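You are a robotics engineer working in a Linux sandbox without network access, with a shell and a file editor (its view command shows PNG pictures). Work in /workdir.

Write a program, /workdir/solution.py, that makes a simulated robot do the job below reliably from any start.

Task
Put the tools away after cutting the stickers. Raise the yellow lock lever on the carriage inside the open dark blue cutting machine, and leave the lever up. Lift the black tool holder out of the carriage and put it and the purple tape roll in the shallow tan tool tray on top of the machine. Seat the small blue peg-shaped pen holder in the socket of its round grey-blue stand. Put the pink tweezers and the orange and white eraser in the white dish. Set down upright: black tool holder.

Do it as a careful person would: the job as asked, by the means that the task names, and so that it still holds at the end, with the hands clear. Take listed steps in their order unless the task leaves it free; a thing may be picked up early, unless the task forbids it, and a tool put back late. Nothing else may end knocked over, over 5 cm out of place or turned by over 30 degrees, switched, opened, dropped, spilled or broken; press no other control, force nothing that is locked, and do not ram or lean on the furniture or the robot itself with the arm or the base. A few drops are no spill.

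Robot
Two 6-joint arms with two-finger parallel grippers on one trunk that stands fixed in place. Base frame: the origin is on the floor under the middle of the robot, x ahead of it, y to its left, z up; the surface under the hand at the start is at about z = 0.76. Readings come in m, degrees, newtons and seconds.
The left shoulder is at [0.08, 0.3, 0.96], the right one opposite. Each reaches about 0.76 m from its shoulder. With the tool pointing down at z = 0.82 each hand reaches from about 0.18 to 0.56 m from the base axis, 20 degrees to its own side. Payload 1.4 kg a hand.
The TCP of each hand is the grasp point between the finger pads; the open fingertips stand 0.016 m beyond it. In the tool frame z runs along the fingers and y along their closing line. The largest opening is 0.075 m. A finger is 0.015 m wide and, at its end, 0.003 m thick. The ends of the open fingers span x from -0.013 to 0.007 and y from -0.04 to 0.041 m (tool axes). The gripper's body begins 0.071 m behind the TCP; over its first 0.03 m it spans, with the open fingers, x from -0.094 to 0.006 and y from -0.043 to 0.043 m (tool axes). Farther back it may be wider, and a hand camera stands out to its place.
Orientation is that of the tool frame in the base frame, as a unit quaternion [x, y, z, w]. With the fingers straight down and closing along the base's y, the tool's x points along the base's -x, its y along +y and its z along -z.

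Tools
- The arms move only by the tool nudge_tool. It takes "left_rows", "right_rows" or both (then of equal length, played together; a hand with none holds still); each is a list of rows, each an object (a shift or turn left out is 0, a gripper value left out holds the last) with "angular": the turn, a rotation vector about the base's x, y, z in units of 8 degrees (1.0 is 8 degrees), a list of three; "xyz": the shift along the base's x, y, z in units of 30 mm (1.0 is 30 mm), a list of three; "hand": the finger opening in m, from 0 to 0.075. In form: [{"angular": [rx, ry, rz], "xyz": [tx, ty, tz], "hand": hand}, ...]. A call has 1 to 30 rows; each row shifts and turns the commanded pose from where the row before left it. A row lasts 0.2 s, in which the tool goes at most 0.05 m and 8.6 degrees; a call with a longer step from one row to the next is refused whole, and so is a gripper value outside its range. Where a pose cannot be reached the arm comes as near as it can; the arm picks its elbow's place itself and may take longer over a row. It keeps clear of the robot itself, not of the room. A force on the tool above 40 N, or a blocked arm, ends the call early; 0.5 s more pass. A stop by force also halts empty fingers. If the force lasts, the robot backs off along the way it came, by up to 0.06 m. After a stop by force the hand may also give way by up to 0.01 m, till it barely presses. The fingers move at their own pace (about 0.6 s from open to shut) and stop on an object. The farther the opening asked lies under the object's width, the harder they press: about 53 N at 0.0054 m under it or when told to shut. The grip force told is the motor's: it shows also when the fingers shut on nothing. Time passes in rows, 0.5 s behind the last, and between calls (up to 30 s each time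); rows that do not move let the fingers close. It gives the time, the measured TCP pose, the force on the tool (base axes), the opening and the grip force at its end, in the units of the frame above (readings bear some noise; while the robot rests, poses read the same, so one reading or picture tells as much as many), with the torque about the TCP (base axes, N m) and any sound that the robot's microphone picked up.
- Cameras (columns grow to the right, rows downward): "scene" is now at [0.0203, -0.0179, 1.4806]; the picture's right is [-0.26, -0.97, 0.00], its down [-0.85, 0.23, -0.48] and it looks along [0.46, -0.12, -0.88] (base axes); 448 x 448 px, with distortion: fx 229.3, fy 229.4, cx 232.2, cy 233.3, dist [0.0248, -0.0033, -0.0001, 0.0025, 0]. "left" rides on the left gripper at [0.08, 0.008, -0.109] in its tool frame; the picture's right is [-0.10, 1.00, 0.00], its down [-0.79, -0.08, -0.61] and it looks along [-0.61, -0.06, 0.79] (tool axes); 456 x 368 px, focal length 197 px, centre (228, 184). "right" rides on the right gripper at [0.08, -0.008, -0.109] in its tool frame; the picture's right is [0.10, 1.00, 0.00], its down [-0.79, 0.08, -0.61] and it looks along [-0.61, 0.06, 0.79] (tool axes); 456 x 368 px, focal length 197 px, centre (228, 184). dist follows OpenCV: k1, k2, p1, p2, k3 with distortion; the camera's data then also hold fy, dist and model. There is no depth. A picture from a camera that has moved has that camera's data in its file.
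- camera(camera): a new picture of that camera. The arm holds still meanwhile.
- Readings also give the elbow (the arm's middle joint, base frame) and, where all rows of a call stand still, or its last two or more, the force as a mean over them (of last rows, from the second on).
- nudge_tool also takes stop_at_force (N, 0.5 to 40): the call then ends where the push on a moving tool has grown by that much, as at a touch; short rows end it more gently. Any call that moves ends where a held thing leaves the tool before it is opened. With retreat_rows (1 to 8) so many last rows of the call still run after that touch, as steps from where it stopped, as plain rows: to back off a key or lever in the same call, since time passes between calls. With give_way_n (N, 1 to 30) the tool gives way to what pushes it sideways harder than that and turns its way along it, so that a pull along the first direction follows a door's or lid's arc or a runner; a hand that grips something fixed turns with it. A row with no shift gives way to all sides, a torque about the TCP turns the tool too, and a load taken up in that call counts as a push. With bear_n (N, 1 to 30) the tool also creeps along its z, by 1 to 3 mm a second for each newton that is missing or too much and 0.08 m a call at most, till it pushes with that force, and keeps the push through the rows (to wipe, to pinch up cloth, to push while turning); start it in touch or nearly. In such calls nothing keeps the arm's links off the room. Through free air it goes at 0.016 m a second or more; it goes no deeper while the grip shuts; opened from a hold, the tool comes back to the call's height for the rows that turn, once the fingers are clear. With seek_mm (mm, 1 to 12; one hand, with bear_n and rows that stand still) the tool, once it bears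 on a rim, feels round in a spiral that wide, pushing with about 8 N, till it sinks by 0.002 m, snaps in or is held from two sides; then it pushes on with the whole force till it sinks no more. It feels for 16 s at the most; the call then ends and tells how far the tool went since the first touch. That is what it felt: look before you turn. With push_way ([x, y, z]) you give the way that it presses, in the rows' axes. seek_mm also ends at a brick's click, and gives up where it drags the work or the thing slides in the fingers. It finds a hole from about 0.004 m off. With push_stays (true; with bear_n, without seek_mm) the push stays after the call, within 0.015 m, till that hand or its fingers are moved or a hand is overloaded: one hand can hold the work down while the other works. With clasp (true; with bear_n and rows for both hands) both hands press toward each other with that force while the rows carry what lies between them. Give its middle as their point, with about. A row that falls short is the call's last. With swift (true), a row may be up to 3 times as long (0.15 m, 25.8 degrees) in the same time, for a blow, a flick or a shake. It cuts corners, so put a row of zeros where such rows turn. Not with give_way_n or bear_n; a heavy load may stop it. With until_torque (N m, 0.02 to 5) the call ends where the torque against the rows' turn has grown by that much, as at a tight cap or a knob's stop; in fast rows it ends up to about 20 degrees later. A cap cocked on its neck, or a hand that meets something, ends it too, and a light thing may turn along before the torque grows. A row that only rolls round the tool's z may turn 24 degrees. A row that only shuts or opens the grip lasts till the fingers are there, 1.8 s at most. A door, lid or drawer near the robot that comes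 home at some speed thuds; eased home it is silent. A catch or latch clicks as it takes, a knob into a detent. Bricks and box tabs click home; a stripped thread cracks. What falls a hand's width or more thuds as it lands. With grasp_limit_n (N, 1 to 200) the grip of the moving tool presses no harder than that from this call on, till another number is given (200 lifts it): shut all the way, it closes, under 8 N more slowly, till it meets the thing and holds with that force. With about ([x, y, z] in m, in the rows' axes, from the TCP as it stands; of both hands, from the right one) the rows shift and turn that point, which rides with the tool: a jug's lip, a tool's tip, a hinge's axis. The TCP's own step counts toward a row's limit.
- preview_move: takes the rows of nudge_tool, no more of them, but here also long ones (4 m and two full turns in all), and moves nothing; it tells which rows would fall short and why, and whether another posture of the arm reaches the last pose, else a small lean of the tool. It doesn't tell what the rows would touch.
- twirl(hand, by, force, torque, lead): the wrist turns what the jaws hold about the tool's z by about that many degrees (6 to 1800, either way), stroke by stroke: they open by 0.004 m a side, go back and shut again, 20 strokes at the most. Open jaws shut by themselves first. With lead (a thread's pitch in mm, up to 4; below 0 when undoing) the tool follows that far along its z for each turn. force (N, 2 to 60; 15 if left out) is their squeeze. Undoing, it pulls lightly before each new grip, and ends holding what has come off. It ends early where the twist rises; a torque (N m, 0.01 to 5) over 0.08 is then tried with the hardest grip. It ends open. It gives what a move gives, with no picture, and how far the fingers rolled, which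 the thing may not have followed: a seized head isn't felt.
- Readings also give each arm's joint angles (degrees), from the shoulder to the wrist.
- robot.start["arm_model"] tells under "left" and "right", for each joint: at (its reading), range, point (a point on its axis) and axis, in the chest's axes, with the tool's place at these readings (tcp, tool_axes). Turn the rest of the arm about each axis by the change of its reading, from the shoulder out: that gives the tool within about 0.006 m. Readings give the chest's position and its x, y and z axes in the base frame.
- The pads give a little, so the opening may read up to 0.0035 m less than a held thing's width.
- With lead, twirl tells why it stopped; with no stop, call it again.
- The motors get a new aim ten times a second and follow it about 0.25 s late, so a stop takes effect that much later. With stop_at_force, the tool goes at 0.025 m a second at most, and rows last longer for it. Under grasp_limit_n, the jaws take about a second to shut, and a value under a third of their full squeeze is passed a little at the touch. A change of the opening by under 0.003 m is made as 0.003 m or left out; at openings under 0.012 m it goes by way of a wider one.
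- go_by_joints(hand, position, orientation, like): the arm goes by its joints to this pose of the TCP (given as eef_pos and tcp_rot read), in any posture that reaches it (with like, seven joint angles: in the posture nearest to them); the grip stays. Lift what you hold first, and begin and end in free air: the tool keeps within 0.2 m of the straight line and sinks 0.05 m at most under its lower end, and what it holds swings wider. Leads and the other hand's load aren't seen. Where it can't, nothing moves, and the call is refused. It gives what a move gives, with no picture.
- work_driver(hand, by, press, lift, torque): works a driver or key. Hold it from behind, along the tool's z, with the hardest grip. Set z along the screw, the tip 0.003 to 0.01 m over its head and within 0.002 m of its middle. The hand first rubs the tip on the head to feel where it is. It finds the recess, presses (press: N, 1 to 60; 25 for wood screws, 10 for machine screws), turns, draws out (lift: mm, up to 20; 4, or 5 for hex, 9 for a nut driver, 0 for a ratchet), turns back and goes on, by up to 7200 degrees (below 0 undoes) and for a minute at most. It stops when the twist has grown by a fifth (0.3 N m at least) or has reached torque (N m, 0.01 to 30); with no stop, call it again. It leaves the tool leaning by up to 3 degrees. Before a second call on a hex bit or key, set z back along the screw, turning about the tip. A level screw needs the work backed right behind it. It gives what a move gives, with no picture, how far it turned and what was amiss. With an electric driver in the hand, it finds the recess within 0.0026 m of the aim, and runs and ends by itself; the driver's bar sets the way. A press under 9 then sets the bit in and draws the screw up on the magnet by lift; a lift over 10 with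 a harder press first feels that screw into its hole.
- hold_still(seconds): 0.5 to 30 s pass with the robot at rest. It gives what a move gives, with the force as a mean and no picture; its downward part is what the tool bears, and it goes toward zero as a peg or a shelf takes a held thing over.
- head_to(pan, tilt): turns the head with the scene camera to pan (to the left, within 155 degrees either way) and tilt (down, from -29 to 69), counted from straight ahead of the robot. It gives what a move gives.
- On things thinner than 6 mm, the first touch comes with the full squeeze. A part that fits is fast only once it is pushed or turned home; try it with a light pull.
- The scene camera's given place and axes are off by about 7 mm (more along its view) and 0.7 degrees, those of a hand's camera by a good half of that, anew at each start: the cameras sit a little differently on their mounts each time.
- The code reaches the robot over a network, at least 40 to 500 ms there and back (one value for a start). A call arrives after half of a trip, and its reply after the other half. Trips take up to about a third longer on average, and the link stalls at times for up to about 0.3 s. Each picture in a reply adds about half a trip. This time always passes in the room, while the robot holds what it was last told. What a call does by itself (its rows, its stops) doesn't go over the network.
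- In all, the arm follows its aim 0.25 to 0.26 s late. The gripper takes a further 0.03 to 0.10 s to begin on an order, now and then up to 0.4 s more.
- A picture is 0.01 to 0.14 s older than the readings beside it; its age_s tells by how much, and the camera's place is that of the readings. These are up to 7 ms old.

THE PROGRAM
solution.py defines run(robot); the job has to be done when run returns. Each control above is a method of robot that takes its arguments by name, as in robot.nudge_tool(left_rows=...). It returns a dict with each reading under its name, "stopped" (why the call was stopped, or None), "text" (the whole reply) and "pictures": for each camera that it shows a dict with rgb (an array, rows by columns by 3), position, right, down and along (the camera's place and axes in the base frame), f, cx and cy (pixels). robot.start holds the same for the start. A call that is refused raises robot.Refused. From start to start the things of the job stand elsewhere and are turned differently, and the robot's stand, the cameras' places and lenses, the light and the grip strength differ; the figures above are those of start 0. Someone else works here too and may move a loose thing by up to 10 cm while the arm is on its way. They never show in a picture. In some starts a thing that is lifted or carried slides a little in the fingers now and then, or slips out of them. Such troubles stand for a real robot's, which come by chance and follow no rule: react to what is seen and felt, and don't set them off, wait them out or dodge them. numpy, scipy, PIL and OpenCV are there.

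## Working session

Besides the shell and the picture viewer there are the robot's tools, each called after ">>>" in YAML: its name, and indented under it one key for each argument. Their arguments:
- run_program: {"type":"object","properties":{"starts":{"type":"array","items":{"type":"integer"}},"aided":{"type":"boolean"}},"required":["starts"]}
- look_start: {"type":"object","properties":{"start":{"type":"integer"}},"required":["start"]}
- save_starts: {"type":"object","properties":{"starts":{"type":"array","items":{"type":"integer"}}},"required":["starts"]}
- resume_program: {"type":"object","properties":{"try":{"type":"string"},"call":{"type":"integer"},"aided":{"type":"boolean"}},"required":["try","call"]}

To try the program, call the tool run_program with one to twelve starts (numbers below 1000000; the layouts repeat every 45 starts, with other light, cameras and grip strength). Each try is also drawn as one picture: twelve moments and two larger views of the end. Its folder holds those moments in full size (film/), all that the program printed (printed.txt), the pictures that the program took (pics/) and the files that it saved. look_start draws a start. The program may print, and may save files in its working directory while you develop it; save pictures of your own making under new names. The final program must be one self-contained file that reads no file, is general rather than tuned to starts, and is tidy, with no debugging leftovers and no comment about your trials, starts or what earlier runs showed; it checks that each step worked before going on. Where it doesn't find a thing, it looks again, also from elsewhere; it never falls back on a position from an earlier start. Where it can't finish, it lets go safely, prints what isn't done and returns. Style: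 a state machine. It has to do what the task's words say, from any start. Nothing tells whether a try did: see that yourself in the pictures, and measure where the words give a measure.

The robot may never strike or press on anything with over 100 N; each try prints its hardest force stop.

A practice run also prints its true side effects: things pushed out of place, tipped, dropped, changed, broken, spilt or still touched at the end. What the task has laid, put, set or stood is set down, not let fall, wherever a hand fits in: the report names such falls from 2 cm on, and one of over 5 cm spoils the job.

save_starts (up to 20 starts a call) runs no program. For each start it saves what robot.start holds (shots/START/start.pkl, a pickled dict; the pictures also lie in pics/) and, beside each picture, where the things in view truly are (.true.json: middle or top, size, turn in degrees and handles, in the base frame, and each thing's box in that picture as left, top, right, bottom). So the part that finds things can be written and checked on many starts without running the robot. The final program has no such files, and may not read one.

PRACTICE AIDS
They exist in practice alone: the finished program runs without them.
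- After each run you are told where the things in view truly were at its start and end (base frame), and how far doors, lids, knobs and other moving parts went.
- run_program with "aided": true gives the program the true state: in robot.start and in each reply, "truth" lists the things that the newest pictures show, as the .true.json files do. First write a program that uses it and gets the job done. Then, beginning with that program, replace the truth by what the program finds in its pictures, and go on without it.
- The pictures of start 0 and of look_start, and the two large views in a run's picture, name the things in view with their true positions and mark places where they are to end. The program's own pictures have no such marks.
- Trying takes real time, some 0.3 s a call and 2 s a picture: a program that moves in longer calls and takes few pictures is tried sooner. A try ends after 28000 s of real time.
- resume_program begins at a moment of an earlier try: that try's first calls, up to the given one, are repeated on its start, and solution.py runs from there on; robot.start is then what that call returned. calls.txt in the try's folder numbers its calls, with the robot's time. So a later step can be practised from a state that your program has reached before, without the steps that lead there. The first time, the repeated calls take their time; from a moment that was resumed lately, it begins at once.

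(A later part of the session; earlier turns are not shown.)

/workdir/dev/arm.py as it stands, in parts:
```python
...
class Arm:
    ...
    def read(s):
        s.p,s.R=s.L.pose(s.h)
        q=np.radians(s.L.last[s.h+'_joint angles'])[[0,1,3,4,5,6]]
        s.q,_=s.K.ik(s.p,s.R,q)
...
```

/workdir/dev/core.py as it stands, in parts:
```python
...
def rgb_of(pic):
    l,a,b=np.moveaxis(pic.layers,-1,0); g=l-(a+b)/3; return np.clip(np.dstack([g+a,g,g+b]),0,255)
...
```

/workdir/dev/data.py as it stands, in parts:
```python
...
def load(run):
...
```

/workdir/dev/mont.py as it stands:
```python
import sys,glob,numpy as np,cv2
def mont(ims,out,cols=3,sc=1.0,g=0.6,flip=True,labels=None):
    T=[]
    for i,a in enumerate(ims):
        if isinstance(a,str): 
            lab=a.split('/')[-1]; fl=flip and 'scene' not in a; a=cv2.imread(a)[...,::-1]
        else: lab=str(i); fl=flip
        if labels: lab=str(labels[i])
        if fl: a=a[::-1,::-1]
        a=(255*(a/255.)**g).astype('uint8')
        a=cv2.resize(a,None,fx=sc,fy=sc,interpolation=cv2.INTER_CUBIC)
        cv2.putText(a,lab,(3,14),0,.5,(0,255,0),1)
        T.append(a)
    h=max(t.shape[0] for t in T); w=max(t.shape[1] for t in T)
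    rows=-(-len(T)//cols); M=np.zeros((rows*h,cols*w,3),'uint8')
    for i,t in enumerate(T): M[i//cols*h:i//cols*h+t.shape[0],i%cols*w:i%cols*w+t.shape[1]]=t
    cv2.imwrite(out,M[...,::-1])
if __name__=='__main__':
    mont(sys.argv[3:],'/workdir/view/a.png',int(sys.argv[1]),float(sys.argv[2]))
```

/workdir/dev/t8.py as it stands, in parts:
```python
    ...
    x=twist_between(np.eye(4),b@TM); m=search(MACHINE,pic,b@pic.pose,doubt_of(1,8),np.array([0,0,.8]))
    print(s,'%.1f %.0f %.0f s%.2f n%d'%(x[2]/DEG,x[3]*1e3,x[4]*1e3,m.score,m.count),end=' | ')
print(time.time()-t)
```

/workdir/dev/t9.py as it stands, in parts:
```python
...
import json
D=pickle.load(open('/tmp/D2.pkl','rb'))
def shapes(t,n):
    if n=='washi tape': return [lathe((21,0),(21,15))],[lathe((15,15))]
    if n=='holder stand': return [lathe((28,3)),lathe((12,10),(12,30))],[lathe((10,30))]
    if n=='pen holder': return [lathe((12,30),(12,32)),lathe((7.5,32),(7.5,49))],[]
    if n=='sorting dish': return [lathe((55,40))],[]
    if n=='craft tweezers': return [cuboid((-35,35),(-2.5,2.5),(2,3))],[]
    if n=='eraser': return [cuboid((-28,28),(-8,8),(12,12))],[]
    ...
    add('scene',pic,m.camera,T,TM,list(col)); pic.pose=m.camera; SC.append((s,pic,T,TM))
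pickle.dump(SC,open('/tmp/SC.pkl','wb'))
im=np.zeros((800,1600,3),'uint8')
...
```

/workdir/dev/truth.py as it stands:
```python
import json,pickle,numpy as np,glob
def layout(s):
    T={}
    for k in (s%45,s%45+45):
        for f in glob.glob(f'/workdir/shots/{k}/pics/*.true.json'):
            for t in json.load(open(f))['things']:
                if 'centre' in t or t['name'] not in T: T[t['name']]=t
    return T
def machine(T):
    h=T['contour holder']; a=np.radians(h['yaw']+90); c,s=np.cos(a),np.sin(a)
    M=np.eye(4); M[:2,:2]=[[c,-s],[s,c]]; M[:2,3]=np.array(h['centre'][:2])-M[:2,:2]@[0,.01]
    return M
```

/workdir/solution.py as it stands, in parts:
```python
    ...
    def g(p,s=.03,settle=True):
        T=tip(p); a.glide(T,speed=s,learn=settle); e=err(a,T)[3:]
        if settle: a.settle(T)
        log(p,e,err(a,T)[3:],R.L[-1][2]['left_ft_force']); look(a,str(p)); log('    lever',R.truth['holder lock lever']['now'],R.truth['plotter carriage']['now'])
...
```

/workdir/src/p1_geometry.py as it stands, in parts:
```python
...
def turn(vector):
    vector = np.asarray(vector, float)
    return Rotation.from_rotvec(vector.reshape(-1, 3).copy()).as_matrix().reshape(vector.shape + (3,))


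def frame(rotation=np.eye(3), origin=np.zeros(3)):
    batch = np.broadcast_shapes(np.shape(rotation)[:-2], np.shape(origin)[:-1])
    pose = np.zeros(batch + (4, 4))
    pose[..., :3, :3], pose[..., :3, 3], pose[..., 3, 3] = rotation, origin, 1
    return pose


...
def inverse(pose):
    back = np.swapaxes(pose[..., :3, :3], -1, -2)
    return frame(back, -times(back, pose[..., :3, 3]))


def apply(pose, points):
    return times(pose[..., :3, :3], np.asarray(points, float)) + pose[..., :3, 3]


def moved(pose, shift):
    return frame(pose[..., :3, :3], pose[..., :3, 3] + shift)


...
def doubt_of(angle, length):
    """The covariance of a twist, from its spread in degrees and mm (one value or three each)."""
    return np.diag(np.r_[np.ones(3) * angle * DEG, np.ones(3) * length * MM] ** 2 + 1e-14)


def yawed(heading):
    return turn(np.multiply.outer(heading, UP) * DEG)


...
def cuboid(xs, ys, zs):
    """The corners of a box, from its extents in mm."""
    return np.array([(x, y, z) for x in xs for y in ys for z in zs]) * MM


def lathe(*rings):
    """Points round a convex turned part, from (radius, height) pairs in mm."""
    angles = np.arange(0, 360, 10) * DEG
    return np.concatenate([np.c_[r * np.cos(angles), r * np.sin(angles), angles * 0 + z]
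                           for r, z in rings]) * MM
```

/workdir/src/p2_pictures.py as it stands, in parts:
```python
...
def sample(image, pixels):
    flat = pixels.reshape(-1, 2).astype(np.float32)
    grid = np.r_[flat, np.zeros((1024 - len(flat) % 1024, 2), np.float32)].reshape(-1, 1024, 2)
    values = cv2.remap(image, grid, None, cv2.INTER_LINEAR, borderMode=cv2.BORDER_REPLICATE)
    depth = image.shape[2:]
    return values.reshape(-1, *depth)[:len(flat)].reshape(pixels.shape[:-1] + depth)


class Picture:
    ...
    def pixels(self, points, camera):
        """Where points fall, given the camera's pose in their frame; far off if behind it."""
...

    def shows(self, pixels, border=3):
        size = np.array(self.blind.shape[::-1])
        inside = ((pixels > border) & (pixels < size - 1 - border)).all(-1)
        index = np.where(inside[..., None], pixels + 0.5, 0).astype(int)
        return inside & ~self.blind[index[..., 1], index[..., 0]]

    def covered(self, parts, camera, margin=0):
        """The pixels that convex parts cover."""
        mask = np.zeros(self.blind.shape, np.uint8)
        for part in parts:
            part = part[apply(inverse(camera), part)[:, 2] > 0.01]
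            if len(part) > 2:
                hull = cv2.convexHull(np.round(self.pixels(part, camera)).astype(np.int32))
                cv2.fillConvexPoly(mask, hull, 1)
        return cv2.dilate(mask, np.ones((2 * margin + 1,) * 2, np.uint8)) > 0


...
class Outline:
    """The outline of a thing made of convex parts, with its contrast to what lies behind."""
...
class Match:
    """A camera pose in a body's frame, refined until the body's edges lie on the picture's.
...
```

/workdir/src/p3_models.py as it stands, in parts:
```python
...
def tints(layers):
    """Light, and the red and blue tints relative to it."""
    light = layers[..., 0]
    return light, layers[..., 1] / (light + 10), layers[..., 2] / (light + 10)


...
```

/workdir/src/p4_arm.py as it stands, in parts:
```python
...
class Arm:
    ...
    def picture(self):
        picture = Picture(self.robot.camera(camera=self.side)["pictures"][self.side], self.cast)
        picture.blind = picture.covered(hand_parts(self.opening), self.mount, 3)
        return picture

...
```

View /workdir/view/a.png

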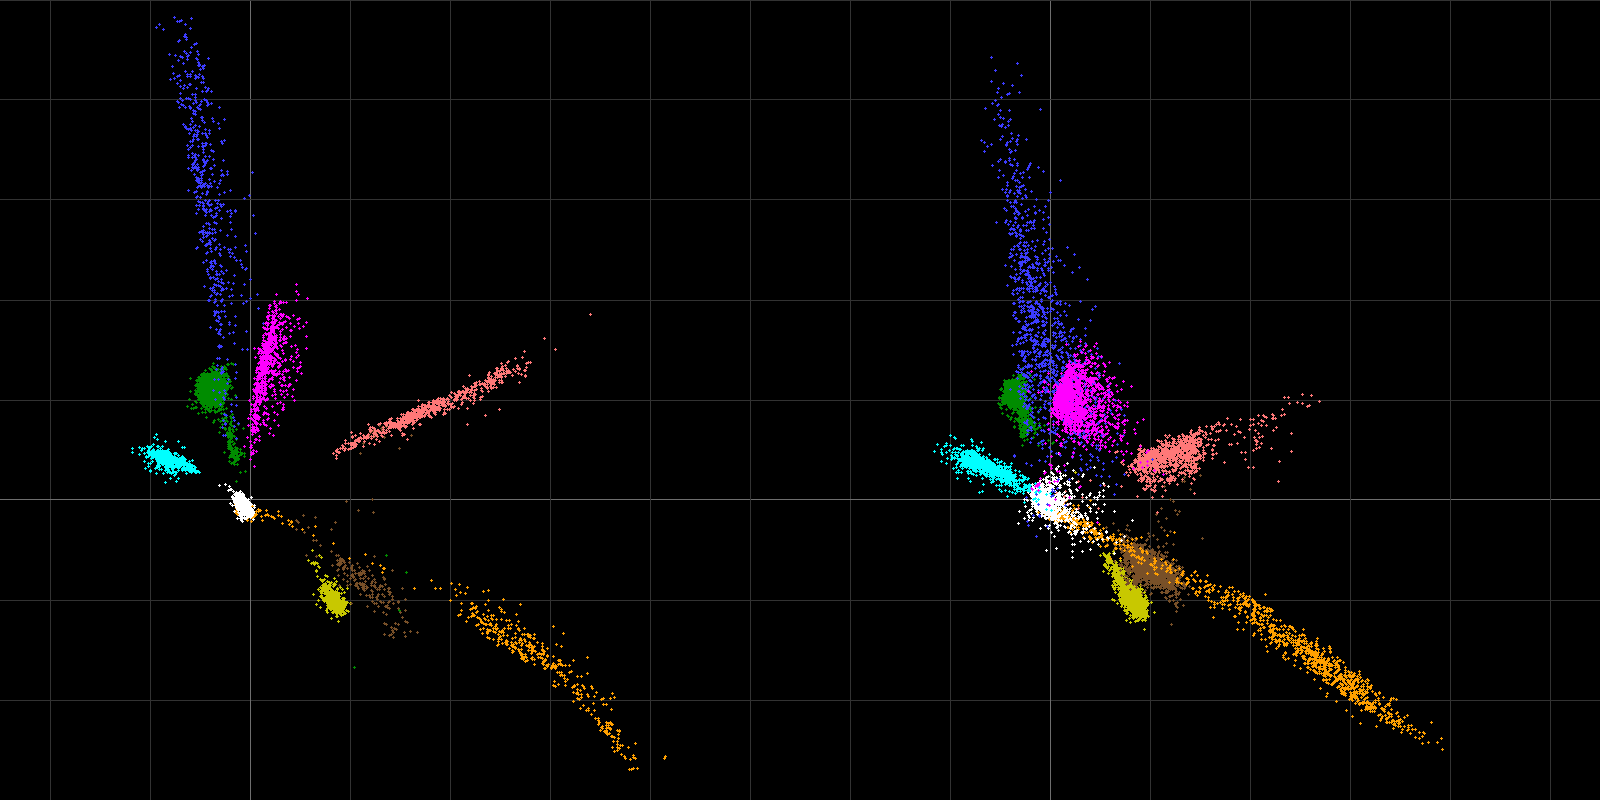

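```bash
cd /workdir/src; python - <<'E'
s=open('p2_pictures.py').read()
s=s.replace('''    def shows(self''','''    def hits(self, pixel, height):
        """Where the ray through a pixel meets a level plane."""
        flat = cv2.undistortPoints(np.float64([[(pixel - self.centre) / self.focal]]), np.eye(3), self.distortion)
        ray = self.pose[:3, :3] @ np.r_[flat.ravel(), 1]
        distance = (height - self.pose[2, 3]) / (ray[2] or 1e-9)
        return self.pose[:3, 3] + ray * (distance if distance > 0 else 1e3)

    def shows(self''')
s=s.replace('''    def covered(self, parts, camera, margin=0):
        """The pixels that convex parts cover."""
        mask = np.zeros(self.blind.shape, np.uint8)
''','''    def covered(self, parts, camera, margin=0, window=np.s_[0:, 0:]):
        """The pixels (of a window) that convex parts cover."""
        mask = np.zeros(self.blind[window].shape, np.uint8)
''').replace('''                hull = cv2.convexHull(np.round(self.pixels(part, camera)).astype(np.int32))
                cv2.fillConvexPoly(mask, hull, 1)
''','''                pixels = self.pixels(part, camera) - [window[1].start, window[0].start]
                cv2.fillConvexPoly(mask, cv2.convexHull(np.round(pixels * 8).astype(np.int32)), 1, shift=3)
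''')
open('p2_pictures.py','w').write(s)
E
cat > p5_things.py <<'E'


# ---------------------------------------------------------------- the loose things

class Colour:
    """A range of hue (degrees from red toward blue), of saturation and of light."""

    def __init__(self, hue=(-180, 180), saturation=(0, 9), light=(15, 999)):
        self.ranges = np.array([hue, saturation, light], float)

    def mask(self, picture):
        light, red, blue = tints(cv2.GaussianBlur(picture.layers, (0, 0), 0.8))
        values = np.dstack([np.arctan2(blue, red) / DEG, np.hypot(red, blue), light])
        return ((values >= self.ranges[:, 0]) & (values <= self.ranges[:, 1])).all(2) & ~picture.blind


class Kind:
    """How a thing looks and can rest. Its frame has z up and the origin under its middle.

    The parts have its main colour; the trim, if any, has a second one. Each rest is
    a tilt about y (degrees), the origin's height (mm) and whether its heading shows.
    """

    def __init__(self, name, colour, parts, contrast, trim=None, rests=((0, 0, False),)):
        self.name, self.colour, self.trim, self.rests = name, colour, trim, rests
        self.outline = Outline(parts, contrast)
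        self.coloured = np.concatenate(parts)
        self.points = np.concatenate(parts + (trim[1] if trim else []))


PEG_TOP = [lathe((13.5, 29.5), (13.5, 32)), lathe((8.7, 32), (8.7, 48.7), (7.6, 50))]
PEG_BARREL = [lathe((8.5, 29.5), (8.5, 13.5), (6, 9), (4.5, 0))]
PEG_RESTS = ((0, 0, False), (73, 4.3, True), (105, 21.5, True))

PEN = Kind("pen holder", Colour((85, 112), (0.3, 9)), PEG_TOP, (0, -0.3, 0.7),
           (Colour(saturation=(0, 0.11), light=(30, 999)), PEG_BARREL), PEG_RESTS)
TAPE = Kind("tape roll", Colour((55, 90), (0.12, 0.5), (30, 999)), [lathe((22.7, 0), (22.7, 15))],
            (0.4, -0.1, 0.4))
STAND = Kind("stand", Colour((138, 180), (0.08, 0.35), (22, 999)),
             [lathe((30, 0), (30, 3), (14, 10)), lathe((13.5, 10), (13.5, 30))], (0.4, -0.3, 0.2))
DISH = Kind("dish", Colour(saturation=(0, 0.08), light=(85, 999)),
            [lathe((30, 0), (50, 18), (60, 38), (59, 41))], (1, -0.1, 0.1))
TWEEZERS = Kind("tweezers", Colour((3, 42), (0.16, 9), (30, 999)),
                [np.r_[cuboid([-62], (-4, 4), (0, 2)), cuboid([15], (-5, 5), (0, 5)),
                       cuboid([48], (-2, 2), (0, 6))]], (0.25, 0.15, 0.28), rests=((0, 0, True),))
ERASER = Kind("eraser", Colour((-48, -20), (0.45, 9), (45, 999)), [cuboid((-30, 11), (-11, 11), (0, 12))],
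              (0.5, 0.55, -0.25), (Colour(saturation=(0, 0.15), light=(70, 999)),
                                   [cuboid((12, 31), (-10, 10), (0, 11))]), ((0, 0, True),))

# Level surfaces from the highest down: height, then the ranges of x and y.
SURFACES = ((TRAY_FLOOR, (0.035, 0.112), (-0.01, 0.21)), (0.894, (0.013, 0.14), (-0.265, 0.265)),
            (COVER_TOP, (-0.203, -0.06), (-0.229, 0.229)), (0.792, (-0.06, 0.14), (-0.23, 0.23)),
            (TABLE, (-0.55, 0.2), (-0.8, 0.8)))


class Sighting:
    """A thing's pose in the machine's frame, the height that it rests on, and how well it fitted."""

    def __init__(self, kind, pose, floor, score):
        self.kind, self.pose, self.floor, self.score = kind, pose, floor, score
        self.middle = apply(pose, (kind.points.min(0) + kind.points.max(0)) / 2)
        self.upright = pose[2, 2] > 0.9


def centroid(mask):
    return np.argwhere(mask).mean(0)[::-1]


def fit_blob(kind, picture, blob, trim, window):
    """The resting pose in which the thing covers the blob best."""
    corner = np.array([window[1].start, window[0].start])
    seen, open_view = centroid(blob) + corner, ~picture.blind[window]

    def attempt(rest, heading):
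        rotation = yawed(heading) @ turn([0, rest[0] * DEG, 0])
        middle = rotation @ kind.coloured.mean(0) + UP * rest[1] * MM
        for floor, xs, ys in SURFACES:
            x, y, height = picture.hits(seen, floor + middle[2])
            if xs[0] < x < xs[1] and ys[0] < y < ys[1]:
                break
        else:
            return Sighting(kind, frame(), TABLE, 0.0), heading, rest
        pose = frame(rotation, [x - middle[0], y - middle[1], floor + rest[1] * MM])
        for _ in range(3):
            camera = inverse(pose) @ picture.pose
            drawn = picture.covered([kind.coloured], camera, window=window) & open_view
            if drawn.any():
                shift = picture.hits(seen, height) - picture.hits(centroid(drawn) + corner, height)
                pose = moved(pose, np.clip(shift, -0.03, 0.03))
        score = (drawn & blob).sum() / (drawn | blob).sum()
        if kind.trim:
            expected = picture.covered(kind.trim[1], camera, window=window) & open_view & ~drawn
            score *= 1 - 0.4 * (expected & ~trim).sum() / (expected.sum() + 0.2 * blob.sum())
        return Sighting(kind, pose, floor, score), heading, rest

    def best(attempts):
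        return max(attempts, key=lambda result: result[0].score)

    sighting, heading, rest = best(attempt(rest, heading) for rest in kind.rests
                                   for heading in range(0, 360 if rest[2] else 1, 12))
    if rest[2] and sighting.score > 0.25:
        sighting = best(attempt(rest, heading + step) for step in np.arange(-9, 9.1, 1.5))[0]
    return sighting


def sightings(kind, picture):
    """All places where the picture seems to show the thing, the best first."""
    mask = cv2.morphologyEx(kind.colour.mask(picture).astype(np.uint8), cv2.MORPH_CLOSE, np.ones((3, 3)))
    trim = kind.trim[0].mask(picture) if kind.trim else mask
    size = np.linalg.norm(np.ptp(kind.coloured, axis=0))
    found = []
    for contour in cv2.findContours(mask, cv2.RETR_EXTERNAL, cv2.CHAIN_APPROX_SIMPLE)[0]:
        middle, radius = cv2.minEnclosingCircle(contour)
        spot = picture.hits(np.array(middle), min(TABLE + 0.02, picture.pose[2, 3] - 0.01))
        depth = min(apply(inverse(picture.pose), spot)[2], 1.2)
        share = 2 * (radius + 0.5) * depth / picture.focal[0] / size
        if radius < 1.2 or not 0.25 < share < 8:
            continue
        (x, y), reach = np.round(middle).astype(int), int(3 * radius + 6)
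        window = np.s_[max(y - reach, 0):y + reach, max(x - reach, 0):x + reach]
        blob = cv2.fillConvexPoly(np.zeros_like(mask), cv2.convexHull(contour), 1)[window] > 0
        blob &= ~picture.blind[window]
        if blob.any() and (mask[window] & blob).sum() > 0.4 * blob.sum():
            found.append(fit_blob(kind, picture, blob, trim[window] > 0, window))
    return sorted((s for s in found if s.score > 0.3), key=lambda sighting: -sighting.score)


def sharpened(sighting, picture):
    """The sighting moved to where the thing's outline lies in a close picture."""
    pose, kind = sighting.pose, sighting.kind
    axes = np.kron(np.eye(2), pose[:3, :3].T)
    has_heading = not sighting.upright or kind.rests[0][2]
    doubt = axes @ doubt_of(np.array([0, 0, 4 * has_heading]), np.array([2, 2, 0.3])) @ axes.T
    match = Match(kind.outline, picture, inverse(pose) @ picture.pose, doubt, kind.coloured.mean(0),
                  reaches=(4, 3, 2))
    if match.score < 0.5:
        return sighting
    return Sighting(kind, picture.pose @ inverse(match.camera), sighting.floor, sighting.score)
E
cd ../dev; cat > t10.py <<'E'
from core import *
import time
K={'pen holder':PEN,'washi tape':TAPE,'holder stand':STAND,'sorting dish':DISH,'craft tweezers':TWEEZERS,'eraser':ERASER}
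SC=pickle.load(open('/tmp/SC.pkl','rb')); t0=time.time()
for n,k in K.items():
    E=[];bad=[];fp=[]
    for s,pic,T,TM in SC:
        F=sightings(k,pic); L=layout(s)
        if n not in L or 'centre' not in L[n]: continue
        c=apply(inverse(TM),L[n]['centre']); good=[f for f in F if np.linalg.norm((f.middle-c)[:2])<.03]
        if good: E.append([*(good[0].middle-c)[:2]*1e3,good[0].score])
        elif n in T: bad.append(s)
        fp+=[(s,round(f.score,2),np.round(f.middle,2).tolist()) for f in F if f not in good and f.score>.45]
    E=np.array(E); print(n,len(E),'mean',E.mean(0),'sd',E.std(0),'min score',np.sort(E[:,2])[:4],'missed',bad,'false',len(fp),str(sorted(fp,key=lambda f:-f[1])[:4]).replace('np.float64',''))
print(time.time()-t0)
D=pickle.load(open('/tmp/D2.pkl','rb'))
for n,k in K.items():
    print(n,end=': ')
    for v in D:
        if v['tag']!=n: continue
        pic=v['pic']; pic.layers=pic.layers.astype('f'); pic.pose=v['cam']; F=sightings(k,pic); t=layout(v['arm'][0])[n]
        c=apply(inverse(v['TM']),t.get('centre',t.get('top')))
        if not F: print(v['arm'][0],'NONE',end=' | '); continue
        f=F[0]; g=sharpened(f,pic); yaw=lambda f:(np.degrees(np.arctan2(f.pose[1,0],f.pose[0,0]))-t['yaw']+90)%180-90
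        print('%.2f'%f.score,np.round((f.middle-c)[:2]*1e3).astype(int),np.round((g.middle-c)[:2]*1e3).astype(int),*(['%.0f %.0f'%(yaw(f),yaw(g))] if k.rests[0][2] or not f.upright else []),*(['2nd %.2f'%F[1].score] if len(F)>1 else []),end=' | ')
    print()
print(time.time()-t0)
E
python t10.py
```

```text
pen holder 38 mean [2.57 3.97 0.49] sd [8.94 8.64 0.1 ] min score [0.34 0.35 0.35 0.36] missed [10, 13, 18, 21, 22, 24, 31, 35, 37] false 1 [(22, (0.76), [0.13, -0.05, 0.8])]
washi tape 47 mean [0.48 0.97 0.9 ] sd [1.32 2.16 0.09] min score [0.47 0.65 0.73 0.81] missed [] false 13 [(11, (0.52), [-0.32, 0.33, 0.77]), (15, (0.5), [-0.24, 0.18, 0.77]), (34, (0.5), [-0.21, 0.35, 0.77]), (14, (0.49), [-0.3, 0.3, 0.77])]
holder stand 34 mean [0.65 0.46 0.88] sd [0.9  0.68 0.03] min score [0.82 0.82 0.83 0.84] missed [] false 0 []
sorting dish 36 mean [-6.52  2.43  0.75] sd [ 7.1  10.63  0.24] min score [0.36 0.37 0.37 0.39] missed [0, 14, 15, 16, 20, 31, 35, 40, 41, 43, 45] false 15 [(41, (0.62), [-0.54, 0.49, 0.78]), (27, (0.57), [-0.52, 0.5, 0.78]), (31, (0.53), [-0.52, 0.44, 0.78]), (36, (0.53), [-0.48, 0.46, 0.78])]
craft tweezers 42 mean [-2.26  2.74  0.73] sd [4.63 6.78 0.08] min score [0.52 0.53 0.63 0.65] missed [] false 14 [(0, (0.67), [-0.06, 0.74, 0.76]), (30, (0.63), [0.06, -0.51, 0.76]), (27, (0.62), [-0.01, -0.49, 0.76]), (38, (0.56), [0.09, -0.44, 0.76])]
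eraser 44 mean [ 0.97 -0.54  0.65] sd [2.8  2.95 0.11] min score [0.32 0.35 0.42 0.44] missed [6, 47] false 7 [(36, (0.67), [0.01, -0.67, 0.77]), (42, (0.62), [0.02, -0.7, 0.77]), (44, (0.61), [0.01, -0.67, 0.77]), (26, (0.6), [0.02, -0.79, 0.77])]
11.452357292175293
pen holder: 0.93 [0 0] [0 0] | 0.87 [0 0] [0 0] | 0.96 [0 0] [0 0] | 0.81 [0 0] [0 0] | 0.75 [  5 -16] [  5 -16] 28 28 | 0.90 [0 0] [0 0] | 0.87 [0 0] [0 0] | 0.89 [0 0] [0 0] | 0.94 [0 0] [0 0] | 0.81 [-1  2] [-2  1] 56 58 | 0.86 [-1  0] [-1  0] 62 60 | 0.88 [-1  0] [-1  0] 62 61 | 0.92 [0 0] [0 0] | 0.90 [0 0] [0 0] | 0.90 [0 0] [0 0] | 0.84 [0 0] [0 0] | 0.92 [0 0] [0 0] | 0.89 [0 0] [0 0] | 
washi tape: 0.97 [0 0] [0 0] | 0.97 [0 0] [0 0] | 0.95 [0 0] [0 0] | 0.89 [0 1] [0 0] | 0.91 [1 0] [-1  0] | 0.91 [0 0] [1 0] | 0.95 [1 0] [0 0] | 0.95 [1 0] [0 0] | 0.96 [ 1 -1] [0 0] | 0.94 [1 0] [0 0] | 0.95 [1 0] [0 0] | 0.93 [ 1 -1] [0 0] | 0.89 [0 0] [0 0] | 0.95 [1 0] [-1  1] | 0.92 [0 0] [0 0] | 0.94 [1 0] [-1  0] | 0.94 [1 0] [-1 -1] | 0.95 [0 0] [-1 -1] | 
holder stand: 0.99 [0 0] [0 0] | 0.99 [1 0] [1 0] | 0.98 [ 1 -1] [ 2 -2] | 0.95 [1 0] [1 0] | 0.97 [0 0] [ 0 -1] | 0.97 [0 0] [0 0] | 0.98 [0 0] [ 1 -1] | 0.98 [0 0] [0 0] | 0.99 [0 0] [0 0] | 0.98 [0 0] [0 0] | 0.98 [0 0] [0 0] | 0.98 [0 0] [ 1 -2] | 0.98 [0 0] [0 0] | 0.98 [1 0] [1 0] | 0.98 [0 0] [0 0] | 0.97 [1 0] [1 0] | 0.98 [0 0] [0 0] | 0.98 [1 0] [1 0] | 
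sorting dish: 0.97 [1 0] [0 0] | 0.97 [1 0] [-1  0] | 0.98 [0 0] [0 0] | 0.96 [1 0] [0 0] | 0.97 [0 0] [0 1] 2nd 0.39 | 0.98 [0 0] [-1  0] | 0.98 [0 0] [0 0] | 0.99 [0 0] [0 0] | 0.96 [1 0] [-1  0] 2nd 0.59 | 0.98 [0 0] [-1  0] | 0.97 [1 0] [-1  0] | 0.98 [0 0] [-1  0] | 0.96 [1 0] [0 0] | 0.97 [0 0] [-1  0] | 0.92 [ 3 -2] [ 0 -1] | 0.98 [0 0] [0 0] | 0.99 [0 0] [0 0] | 0.99 [0 0] [0 0] | 
craft tweezers: 0.79 [0 8] [0 9] 1 1 | 0.83 [0 7] [1 9] -0 1 | 0.85 [1 6] [1 7] -0 1 | 0.78 [-1 -9] [-1 -8] 0 -1 | 0.82 [-1 -5] [-1 -7] -1 -1 | 0.83 [-1 -7] [-1 -7] 1 0 2nd 0.46 | 0.78 [-5 -3] [-7 -4] -0 1 2nd 0.75 | 0.81 [-5 -3] [-7 -4] 1 1 | 0.84 [-4 -2] [-5 -4] 1 0 2nd 0.59 | 0.74 [-4 10] [-3  8] 1 1 | 0.81 [-1  4] [-1  6] 2 2 | 0.82 [-1  6] [-2  9] 1 0 | 0.78 [ 0 -7] [ 1 -9] 2 -0 2nd 0.66 | 0.83 [ 1 -6] [ 2 -8] 0 0 | 0.82 [ 1 -4] [ 2 -6] -1 1 | 0.76 [-5 -2] [-7 -4] 0 0 2nd 0.75 | 0.78 [-6 -3] [-7 -4] 0 -0 | 0.80 [ 1 -1] [2 0] -3 -3 2nd 0.33 | 
eraser: 0.77 [3 2] [3 2] -2 -2 | 0.77 [4 4] [-1  0] -1 0 | 0.78 [2 3] [-1  2] -2 0 | 0.79 [4 1] [4 1] -1 -1 | 0.82 [ 0 -7] [-1 -3] 0 -0 | 0.75 [3 1] [3 1] 2 2 | 0.88 [1 0] [1 0] 1 0 | 0.67 [ 6 -1] [ 6 -1] -0 -0 | 0.76 [3 2] [0 0] -0 0 | 0.83 [ 0 -2] [-1  0] 0 1 | 0.80 [ 1 -2] [-1  0] -1 0 | 0.79 [ 1 -3] [ 0 -1] 0 1 | 0.77 [-1  1] [-1  1] -2 -1 | 0.81 [1 0] [3 0] -0 1 2nd 0.58 | 0.62 [32 54] [32 54] 3 3 2nd 0.57 | 0.83 [-2 -1] [-1 -1] 0 0 2nd 0.51 | 0.76 [ 1 -2] [2 0] 2 0 | 0.69 [ 0 -5] [-2 -1] 0 1 | 
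15.969682693481445
```

```bash
cd /workdir/dev; cat > t11.py <<'E'
from core import *
D=pickle.load(open('/tmp/D2.pkl','rb')); SC=pickle.load(open('/tmp/SC.pkl','rb')); I=[]
def top(pic,O,h,k):
    xs=np.arange(-80,80.1,.4)*MM; ys=np.arange(-20,20.1,.4)*MM; cam=inverse(O)@pic.pose
    px=pic.pixels(np.stack([*np.meshgrid(xs,ys),np.full((len(ys),len(xs)),h)],-1),cam); a=sample(rgb_of(pic),px); m=sample(k.colour.mask(pic).astype('f'),px)>.5
    a=(255*(a/255)**.6).astype('uint8'); a[m&~cv2.erode(m.astype('uint8'),np.ones((3,3))).astype(bool)]=(0,255,0); a[:4,::25]=255; a[:10,200]=255; return a
for n,k,h in(('craft tweezers',TWEEZERS,.003),('eraser',ERASER,.012)):
    W=[v for v in D if v['tag']==n and v['arm'][0]!=3]
    for v in W[:12]:
        pic=v['pic']; pic.layers=pic.layers.astype('f'); pic.pose=v['cam']; t=layout(v['arm'][0])[n]; I.append(top(pic,inverse(v['TM'])@frame(yawed(t['yaw']),[*t['centre'][:2],.76]),h,k))
def crop(pic,c,r):
    u=pic.pixels(c,pic.pose); k=r*200/apply(inverse(pic.pose),c)[2]/200
    return cv2.warpAffine((255*(rgb_of(pic)/255)**.6).astype('uint8'),np.array([[k,0,u[0]-200*k],[0,k,u[1]-50*k]]),(401,101),flags=cv2.INTER_CUBIC|cv2.WARP_INVERSE_MAP)
for v in D:
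    if v['tag']=='craft tweezers':
        v['pic'].layers=v['pic'].layers.astype('f'); v['pic'].pose=v['cam']; F=sightings(TWEEZERS,v['pic'])
        if len(F)>1 and F[1].score>.55: I.append(crop(v['pic'],F[1].middle,.15))
for s,pic,T,TM in SC:
    if s in(0,30,27,38): I+=[crop(pic,f.middle,.3) for f in sightings(TWEEZERS,pic) if f.middle[0]>-.1 and f.score>.5][:1]
    if s in(36,42,44,26): I+=[crop(pic,f.middle,.3) for f in sightings(ERASER,pic) if f.middle[0]>-.05 and f.score>.5][:1]
mont(I,'/workdir/view/a.png',4,1,g=1,flip=False)
for n in ('pen holder','washi tape','sorting dish','craft tweezers','eraser','flowered notebook'):
    P=np.array([apply(inverse(machine(layout(s))),layout(s)[n]['centre']) for s in range(45) if 'centre' in layout(s).get(n,{})]); print(n,len(P),P.min(0),P.max(0))
E
rm ../view/a.png; python t11.py
```

```text
pen holder 45 [-0.36  0.12  0.77] [-0.12  0.35  0.79]
washi tape 45 [-0.32  0.23  0.77] [-0.05  0.45  0.77]
sorting dish 45 [-0.27 -0.47  0.78] [-0.13 -0.27  0.78]
craft tweezers 40 [-0.34 -0.33  0.76] [-0.12 -0.03  0.76]
eraser 45 [-0.36 -0.47  0.77] [-0.15 -0.22  0.77]
flowered notebook 24 [ 0.03 -0.46  0.77] [ 0.03 -0.46  0.77]
```

View /workdir/view/a.png

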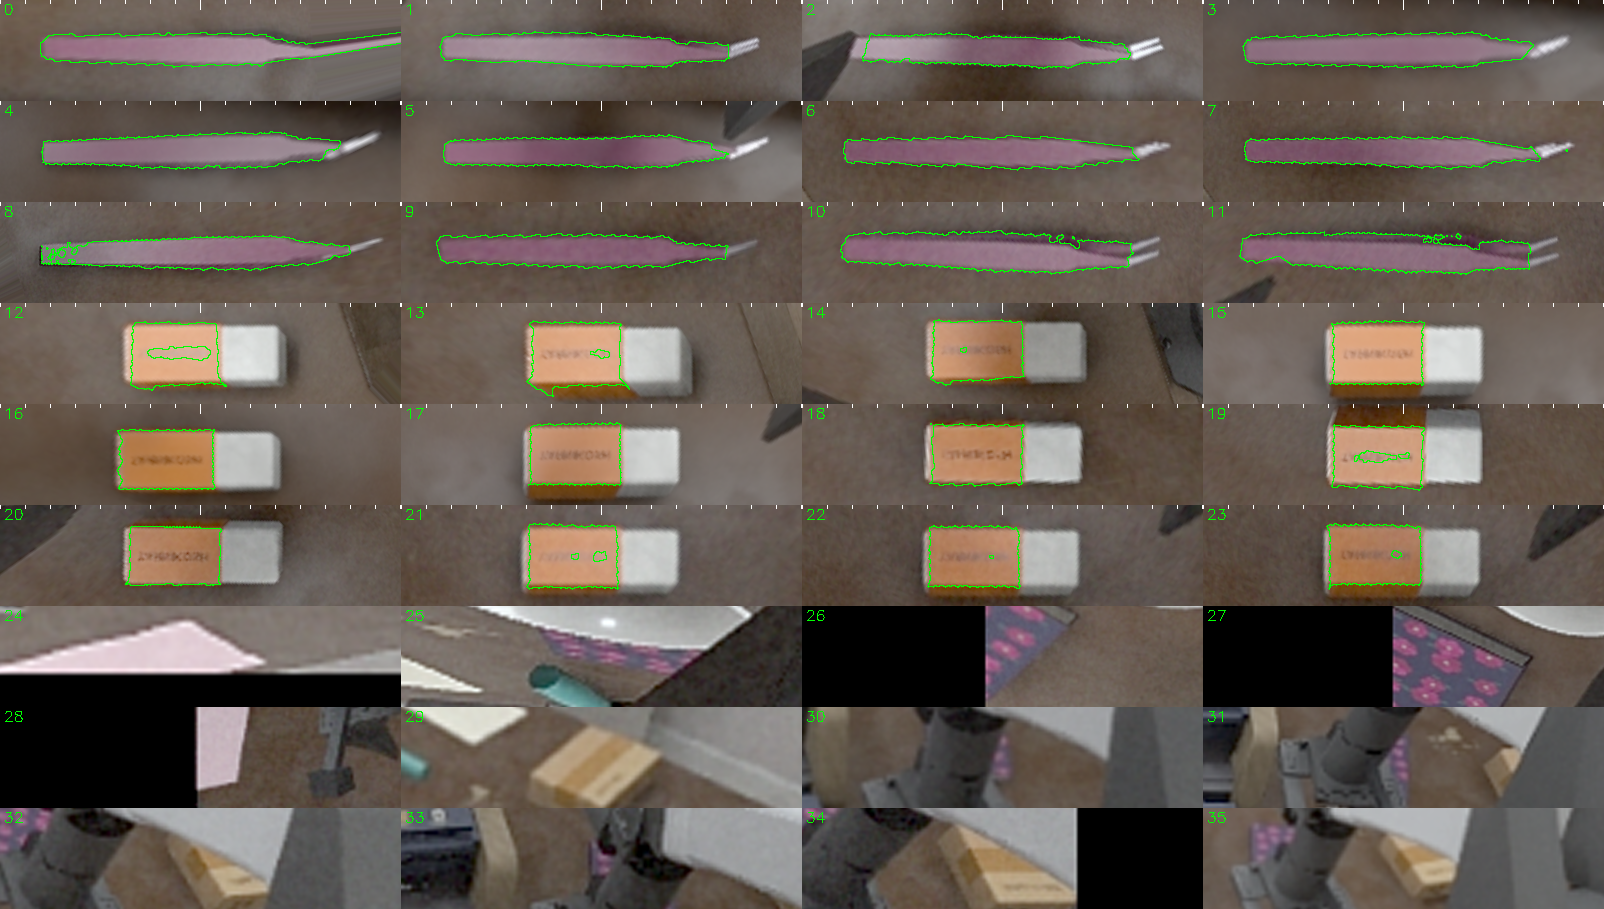

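```bash
cd /workdir/src; python - <<'E'
s=open('p5_things.py').read()
a=s.index('class Kind:'); b=s.index('# Level surfaces')
s=s[:a]+'''class Kind:
    """How a thing looks and can rest. Its frame has z up and the origin under its middle.

    Its parts have one of the colours; its trim, if any, is a second colour with parts of its
    own. A rest is a tilt about y (degrees), the origin's height (mm) and whether the heading shows.
    """

    def __init__(self, name, colours, parts, trim=None, rests=((0, 0, False),)):
        self.name, self.colours, self.parts, self.trim, self.rests = name, colours, parts, trim, rests
        self.coloured = np.concatenate(parts)
        self.points = np.concatenate(parts + (trim[1] if trim else []))


PEG_TOP = [lathe((13.5, 29.5), (13.5, 32)), lathe((8.7, 32), (8.7, 48.7), (7.6, 50))]
PEG_BARREL = [lathe((8.5, 29.5), (8.5, 13.5), (6, 9), (4.5, 0))]
PEG_RESTS = ((0, 0, False), (73, 4.3, True), (105, 21.5, True))

PEN = Kind("pen holder", [Colour((85, 112), (0.3, 9)), Colour((65, 104), (0.13, 9)), Colour((60, 125), (0.1, 9))],
           PEG_TOP, (Colour(saturation=(0, 0.11), light=(30, 999)), PEG_BARREL), PEG_RESTS)
TAPE = Kind("tape roll", [Colour((55, 90), (0.12, 0.5), (30, 999))], [lathe((22.7, 0), (22.7, 15))])
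STAND = Kind("stand", [Colour((138, 180), (0.08, 0.35), (22, 999))],
             [lathe((30, 0), (30, 3), (14, 10)), lathe((13.5, 10), (13.5, 30))])
DISH = Kind("dish", [Colour(saturation=(0, 0.08), light=(85, 999)), Colour(saturation=(0, 0.08), light=(120, 999))],
            [lathe((30, 0), (50, 18), (60, 38), (59, 41))])
TWEEZERS = Kind("tweezers", [Colour((3, 42), (0.16, 9), (30, 999))],
                [np.r_[cuboid([-63], (-4.5, 4.5), (0, 2)), cuboid([20], (-5.5, 5.5), (0, 5)),
                       cuboid([51], (-2, 2), (0, 6))]],
                (Colour(saturation=(0, 0.15), light=(50, 999)), [cuboid((53, 63), (0, 4), (0, 6))]),
                ((0, 0, True),))
ERASER = Kind("eraser", [Colour((-62, -20), (0.48, 9), (28, 999)), Colour((-48, -20), (0.36, 9), (75, 999))],
              [cuboid((-29, 8), (-11.3, 11.3), (0, 12))],
              (Colour(saturation=(0, 0.15), light=(60, 999)), [cuboid((10, 31), (-10, 10), (0, 11))]),
              ((0, 0, True),))

'''+s[b:]
s=s.replace("(TABLE, (-0.55, 0.2), (-0.8, 0.8)))","(TABLE, (-0.47, 0.15), (-0.65, 0.65)))")
s=s.replace('''            score *= 1 - 0.4 * (expected & ~trim).sum() / (expected.sum() + 0.2 * blob.sum())
''','''            score *= 1 - 0.4 * (expected & ~trim).sum() / (expected.sum() + 0.2 * blob.sum())
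        score *= 0.5 + 0.5 * picture.shows(picture.pixels(kind.points, camera), 0).mean()
''')
a=s.index('def sightings(')
s=s[:a]+'''def sightings(kind, picture):
    """All places where the picture seems to show the thing, the best first."""
    trim = (kind.trim[0] if kind.trim else Colour()).mask(picture)
    size = np.linalg.norm(np.ptp(kind.coloured, axis=0))
    found = []
    for colour in kind.colours:
        mask = cv2.morphologyEx(colour.mask(picture).astype(np.uint8), cv2.MORPH_CLOSE, np.ones((3, 3)))
        for contour in cv2.findContours(mask, cv2.RETR_LIST, cv2.CHAIN_APPROX_SIMPLE)[0]:
            middle, radius = cv2.minEnclosingCircle(contour)
            depth = apply(inverse(picture.pose), picture.hits(np.array(middle), TABLE + 0.02))[2]
            share = 2 * (radius + 0.5) * min(depth, 1.2) / picture.focal[0] / size
            if radius < 1.2 or not 0.25 < share < 8 or cv2.contourArea(contour, True) > 0:
                continue
            (x, y), reach = np.round(middle).astype(int), int(3 * radius + 6)
            window = np.s_[max(y - reach, 0):y + reach, max(x - reach, 0):x + reach]
            blob = cv2.fillConvexPoly(np.zeros_like(mask), cv2.convexHull(contour), 1)[window] > 0
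            blob &= ~picture.blind[window]
            if (mask[window] & blob).sum() > 0.4 * blob.sum():
                found.append(fit_blob(kind, picture, blob, trim[window], window))
    distinct = []
    for sighting in sorted(found, key=lambda sighting: -sighting.score):
        if sighting.score > 0.3 and all(np.linalg.norm(sighting.middle - s.middle) > 0.03 for s in distinct):
            distinct.append(sighting)
    return distinct
'''
open('p5_things.py','w').write(s)
E
cd ../dev; sed -i "s/g=sharpened(f,pic); //; s/,np.round((g.middle-c)\[:2\]\*1e3).astype(int)//; s/'%.0f %.0f'%(yaw(f),yaw(g))/'%.0f'%yaw(f)/; s/+90)%180-90/+180)%360-180/" t10.py; python t10.py
```

```text
pen holder 45 mean [0.39 1.24 0.82] sd [6.02 5.67 0.06] min score [0.69 0.72 0.73 0.75] missed [13, 22] false 241 [(13, (0.98), [-0.13, 0.34, 0.77]), (31, (0.86), [0.11, -0.09, 0.8]), (42, (0.81), [-0.06, -0.07, 0.81]), (32, (0.8), [0.1, -0.0, 0.81])]
washi tape 47 mean [0.48 0.97 0.9 ] sd [1.32 2.16 0.09] min score [0.47 0.65 0.73 0.81] missed [] false 13 [(11, (0.52), [-0.32, 0.33, 0.77]), (15, (0.5), [-0.24, 0.18, 0.77]), (34, (0.5), [-0.21, 0.35, 0.77]), (14, (0.49), [-0.3, 0.3, 0.77])]
holder stand 34 mean [0.65 0.46 0.88] sd [0.9  0.68 0.03] min score [0.82 0.82 0.83 0.84] missed [] false 0 []
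sorting dish 40 mean [-5.92  2.35  0.75] sd [ 7.   10.12  0.23] min score [0.36 0.37 0.37 0.39] missed [14, 15, 16, 20, 31, 35, 41] false 11 [(23, (0.48), [0.1, 0.44, 0.78]), (0, (0.47), [0.13, 0.44, 0.78]), (4, (0.47), [0.11, 0.44, 0.78]), (16, (0.47), [0.1, 0.44, 0.78])]
craft tweezers 40 mean [-0.66  1.89  0.73] sd [5.43 5.09 0.05] min score [0.63 0.64 0.64 0.65] missed [2, 47] false 11 [(30, (0.57), [0.06, -0.52, 0.76]), (27, (0.54), [-0.0, -0.5, 0.76]), (13, (0.51), [0.06, -0.43, 0.76]), (1, (0.48), [0.06, -0.42, 0.76])]
eraser 45 mean [ 0.43 -0.8   0.71] sd [4.84 3.13 0.08] min score [0.35 0.6  0.61 0.62] missed [47] false 0 []
91.58279418945312
pen holder: 0.95 [0 0] 2nd 0.80 | 0.87 [0 0] 2nd 0.46 | 0.96 [0 0] | 0.81 [0 0] 2nd 0.51 | 0.84 [0 0] 2nd 0.45 | 0.91 [0 0] 2nd 0.47 | 0.87 [0 0] 2nd 0.55 | 0.92 [0 0] 2nd 0.48 | 0.95 [0 0] 2nd 0.57 | 0.91 [1 0] -118 2nd 0.59 | 0.88 [3 0] -121 2nd 0.71 | 0.89 [-1  0] 60 2nd 0.49 | 0.98 [0 0] 2nd 0.40 | 0.92 [0 0] 2nd 0.51 | 0.96 [0 0] 2nd 0.56 | 0.84 [0 0] 2nd 0.38 | 0.95 [0 0] 2nd 0.66 | 0.96 [0 0] 2nd 0.57 | 
washi tape: 0.97 [0 0] | 0.97 [0 0] | 0.95 [0 0] | 0.89 [0 1] | 0.91 [1 0] | 0.91 [0 0] | 0.95 [1 0] | 0.95 [1 0] | 0.96 [ 1 -1] | 0.94 [1 0] | 0.95 [1 0] | 0.93 [ 1 -1] | 0.89 [0 0] | 0.95 [1 0] | 0.92 [0 0] | 0.94 [1 0] | 0.94 [1 0] | 0.95 [0 0] | 
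holder stand: 0.99 [0 0] | 0.99 [1 0] | 0.98 [ 1 -1] | 0.95 [1 0] | 0.97 [0 0] | 0.97 [0 0] | 0.98 [0 0] | 0.98 [0 0] | 0.99 [0 0] | 0.98 [0 0] | 0.98 [0 0] | 0.98 [0 0] | 0.98 [0 0] | 0.98 [1 0] | 0.98 [0 0] | 0.97 [1 0] | 0.98 [0 0] | 0.98 [1 0] | 
sorting dish: 0.99 [1 0] | 0.97 [1 0] | 0.95 [0 0] | 0.98 [1 0] | 0.97 [0 0] | 0.96 [0 0] | 0.99 [0 0] | 0.99 [0 0] | 0.96 [1 0] | 0.99 [0 0] | 0.97 [1 0] | 0.95 [0 0] | 0.98 [1 0] | 0.98 [0 0] | 0.92 [ 3 -2] | 0.99 [0 0] | 0.99 [0 0] | 0.96 [0 0] | 
craft tweezers: 0.70 [ 0 11] -178 | 0.83 [0 1] 1 | 0.82 [0 2] -0 | 0.85 [1 0] -1 | 0.87 [1 2] 0 | 0.84 [0 0] 0 2nd 0.40 | 0.85 [0 1] 1 2nd 0.42 | 0.86 [1 1] 1 | 0.85 [2 2] 1 2nd 0.55 | 0.76 [-6 16] -179 | 0.84 [0 0] 1 | 0.83 [0 1] 1 | 0.88 [0 0] 0 2nd 0.58 | 0.85 [0 1] 0 | 0.82 [0 1] 0 | 0.82 [1 1] 0 2nd 0.63 | 0.85 [2 2] 0 | 0.70 [-5 -3] 178 2nd 0.32 | 
eraser: 0.84 [1 3] -1 | 0.84 [1 0] -1 | 0.87 [-1  2] -1 | 0.94 [1 2] -2 | 0.87 [ 0 -5] -3 | 0.93 [1 1] -3 | 0.92 [ 1 -2] 1 | 0.86 [ 4 -2] 2 | 0.89 [2 0] 2 | 0.90 [0 0] -1 2nd 0.38 | 0.94 [0 0] 0 | 0.94 [ 1 -1] -1 | 0.94 [0 1] 1 | 0.86 [ 1 -1] -0 | 0.77 [31 53] 1 | 0.91 [0 0] 0 2nd 0.46 | 0.93 [ 1 -1] 0 | 0.95 [ 0 -1] 2 | 
111.97861838340759
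```

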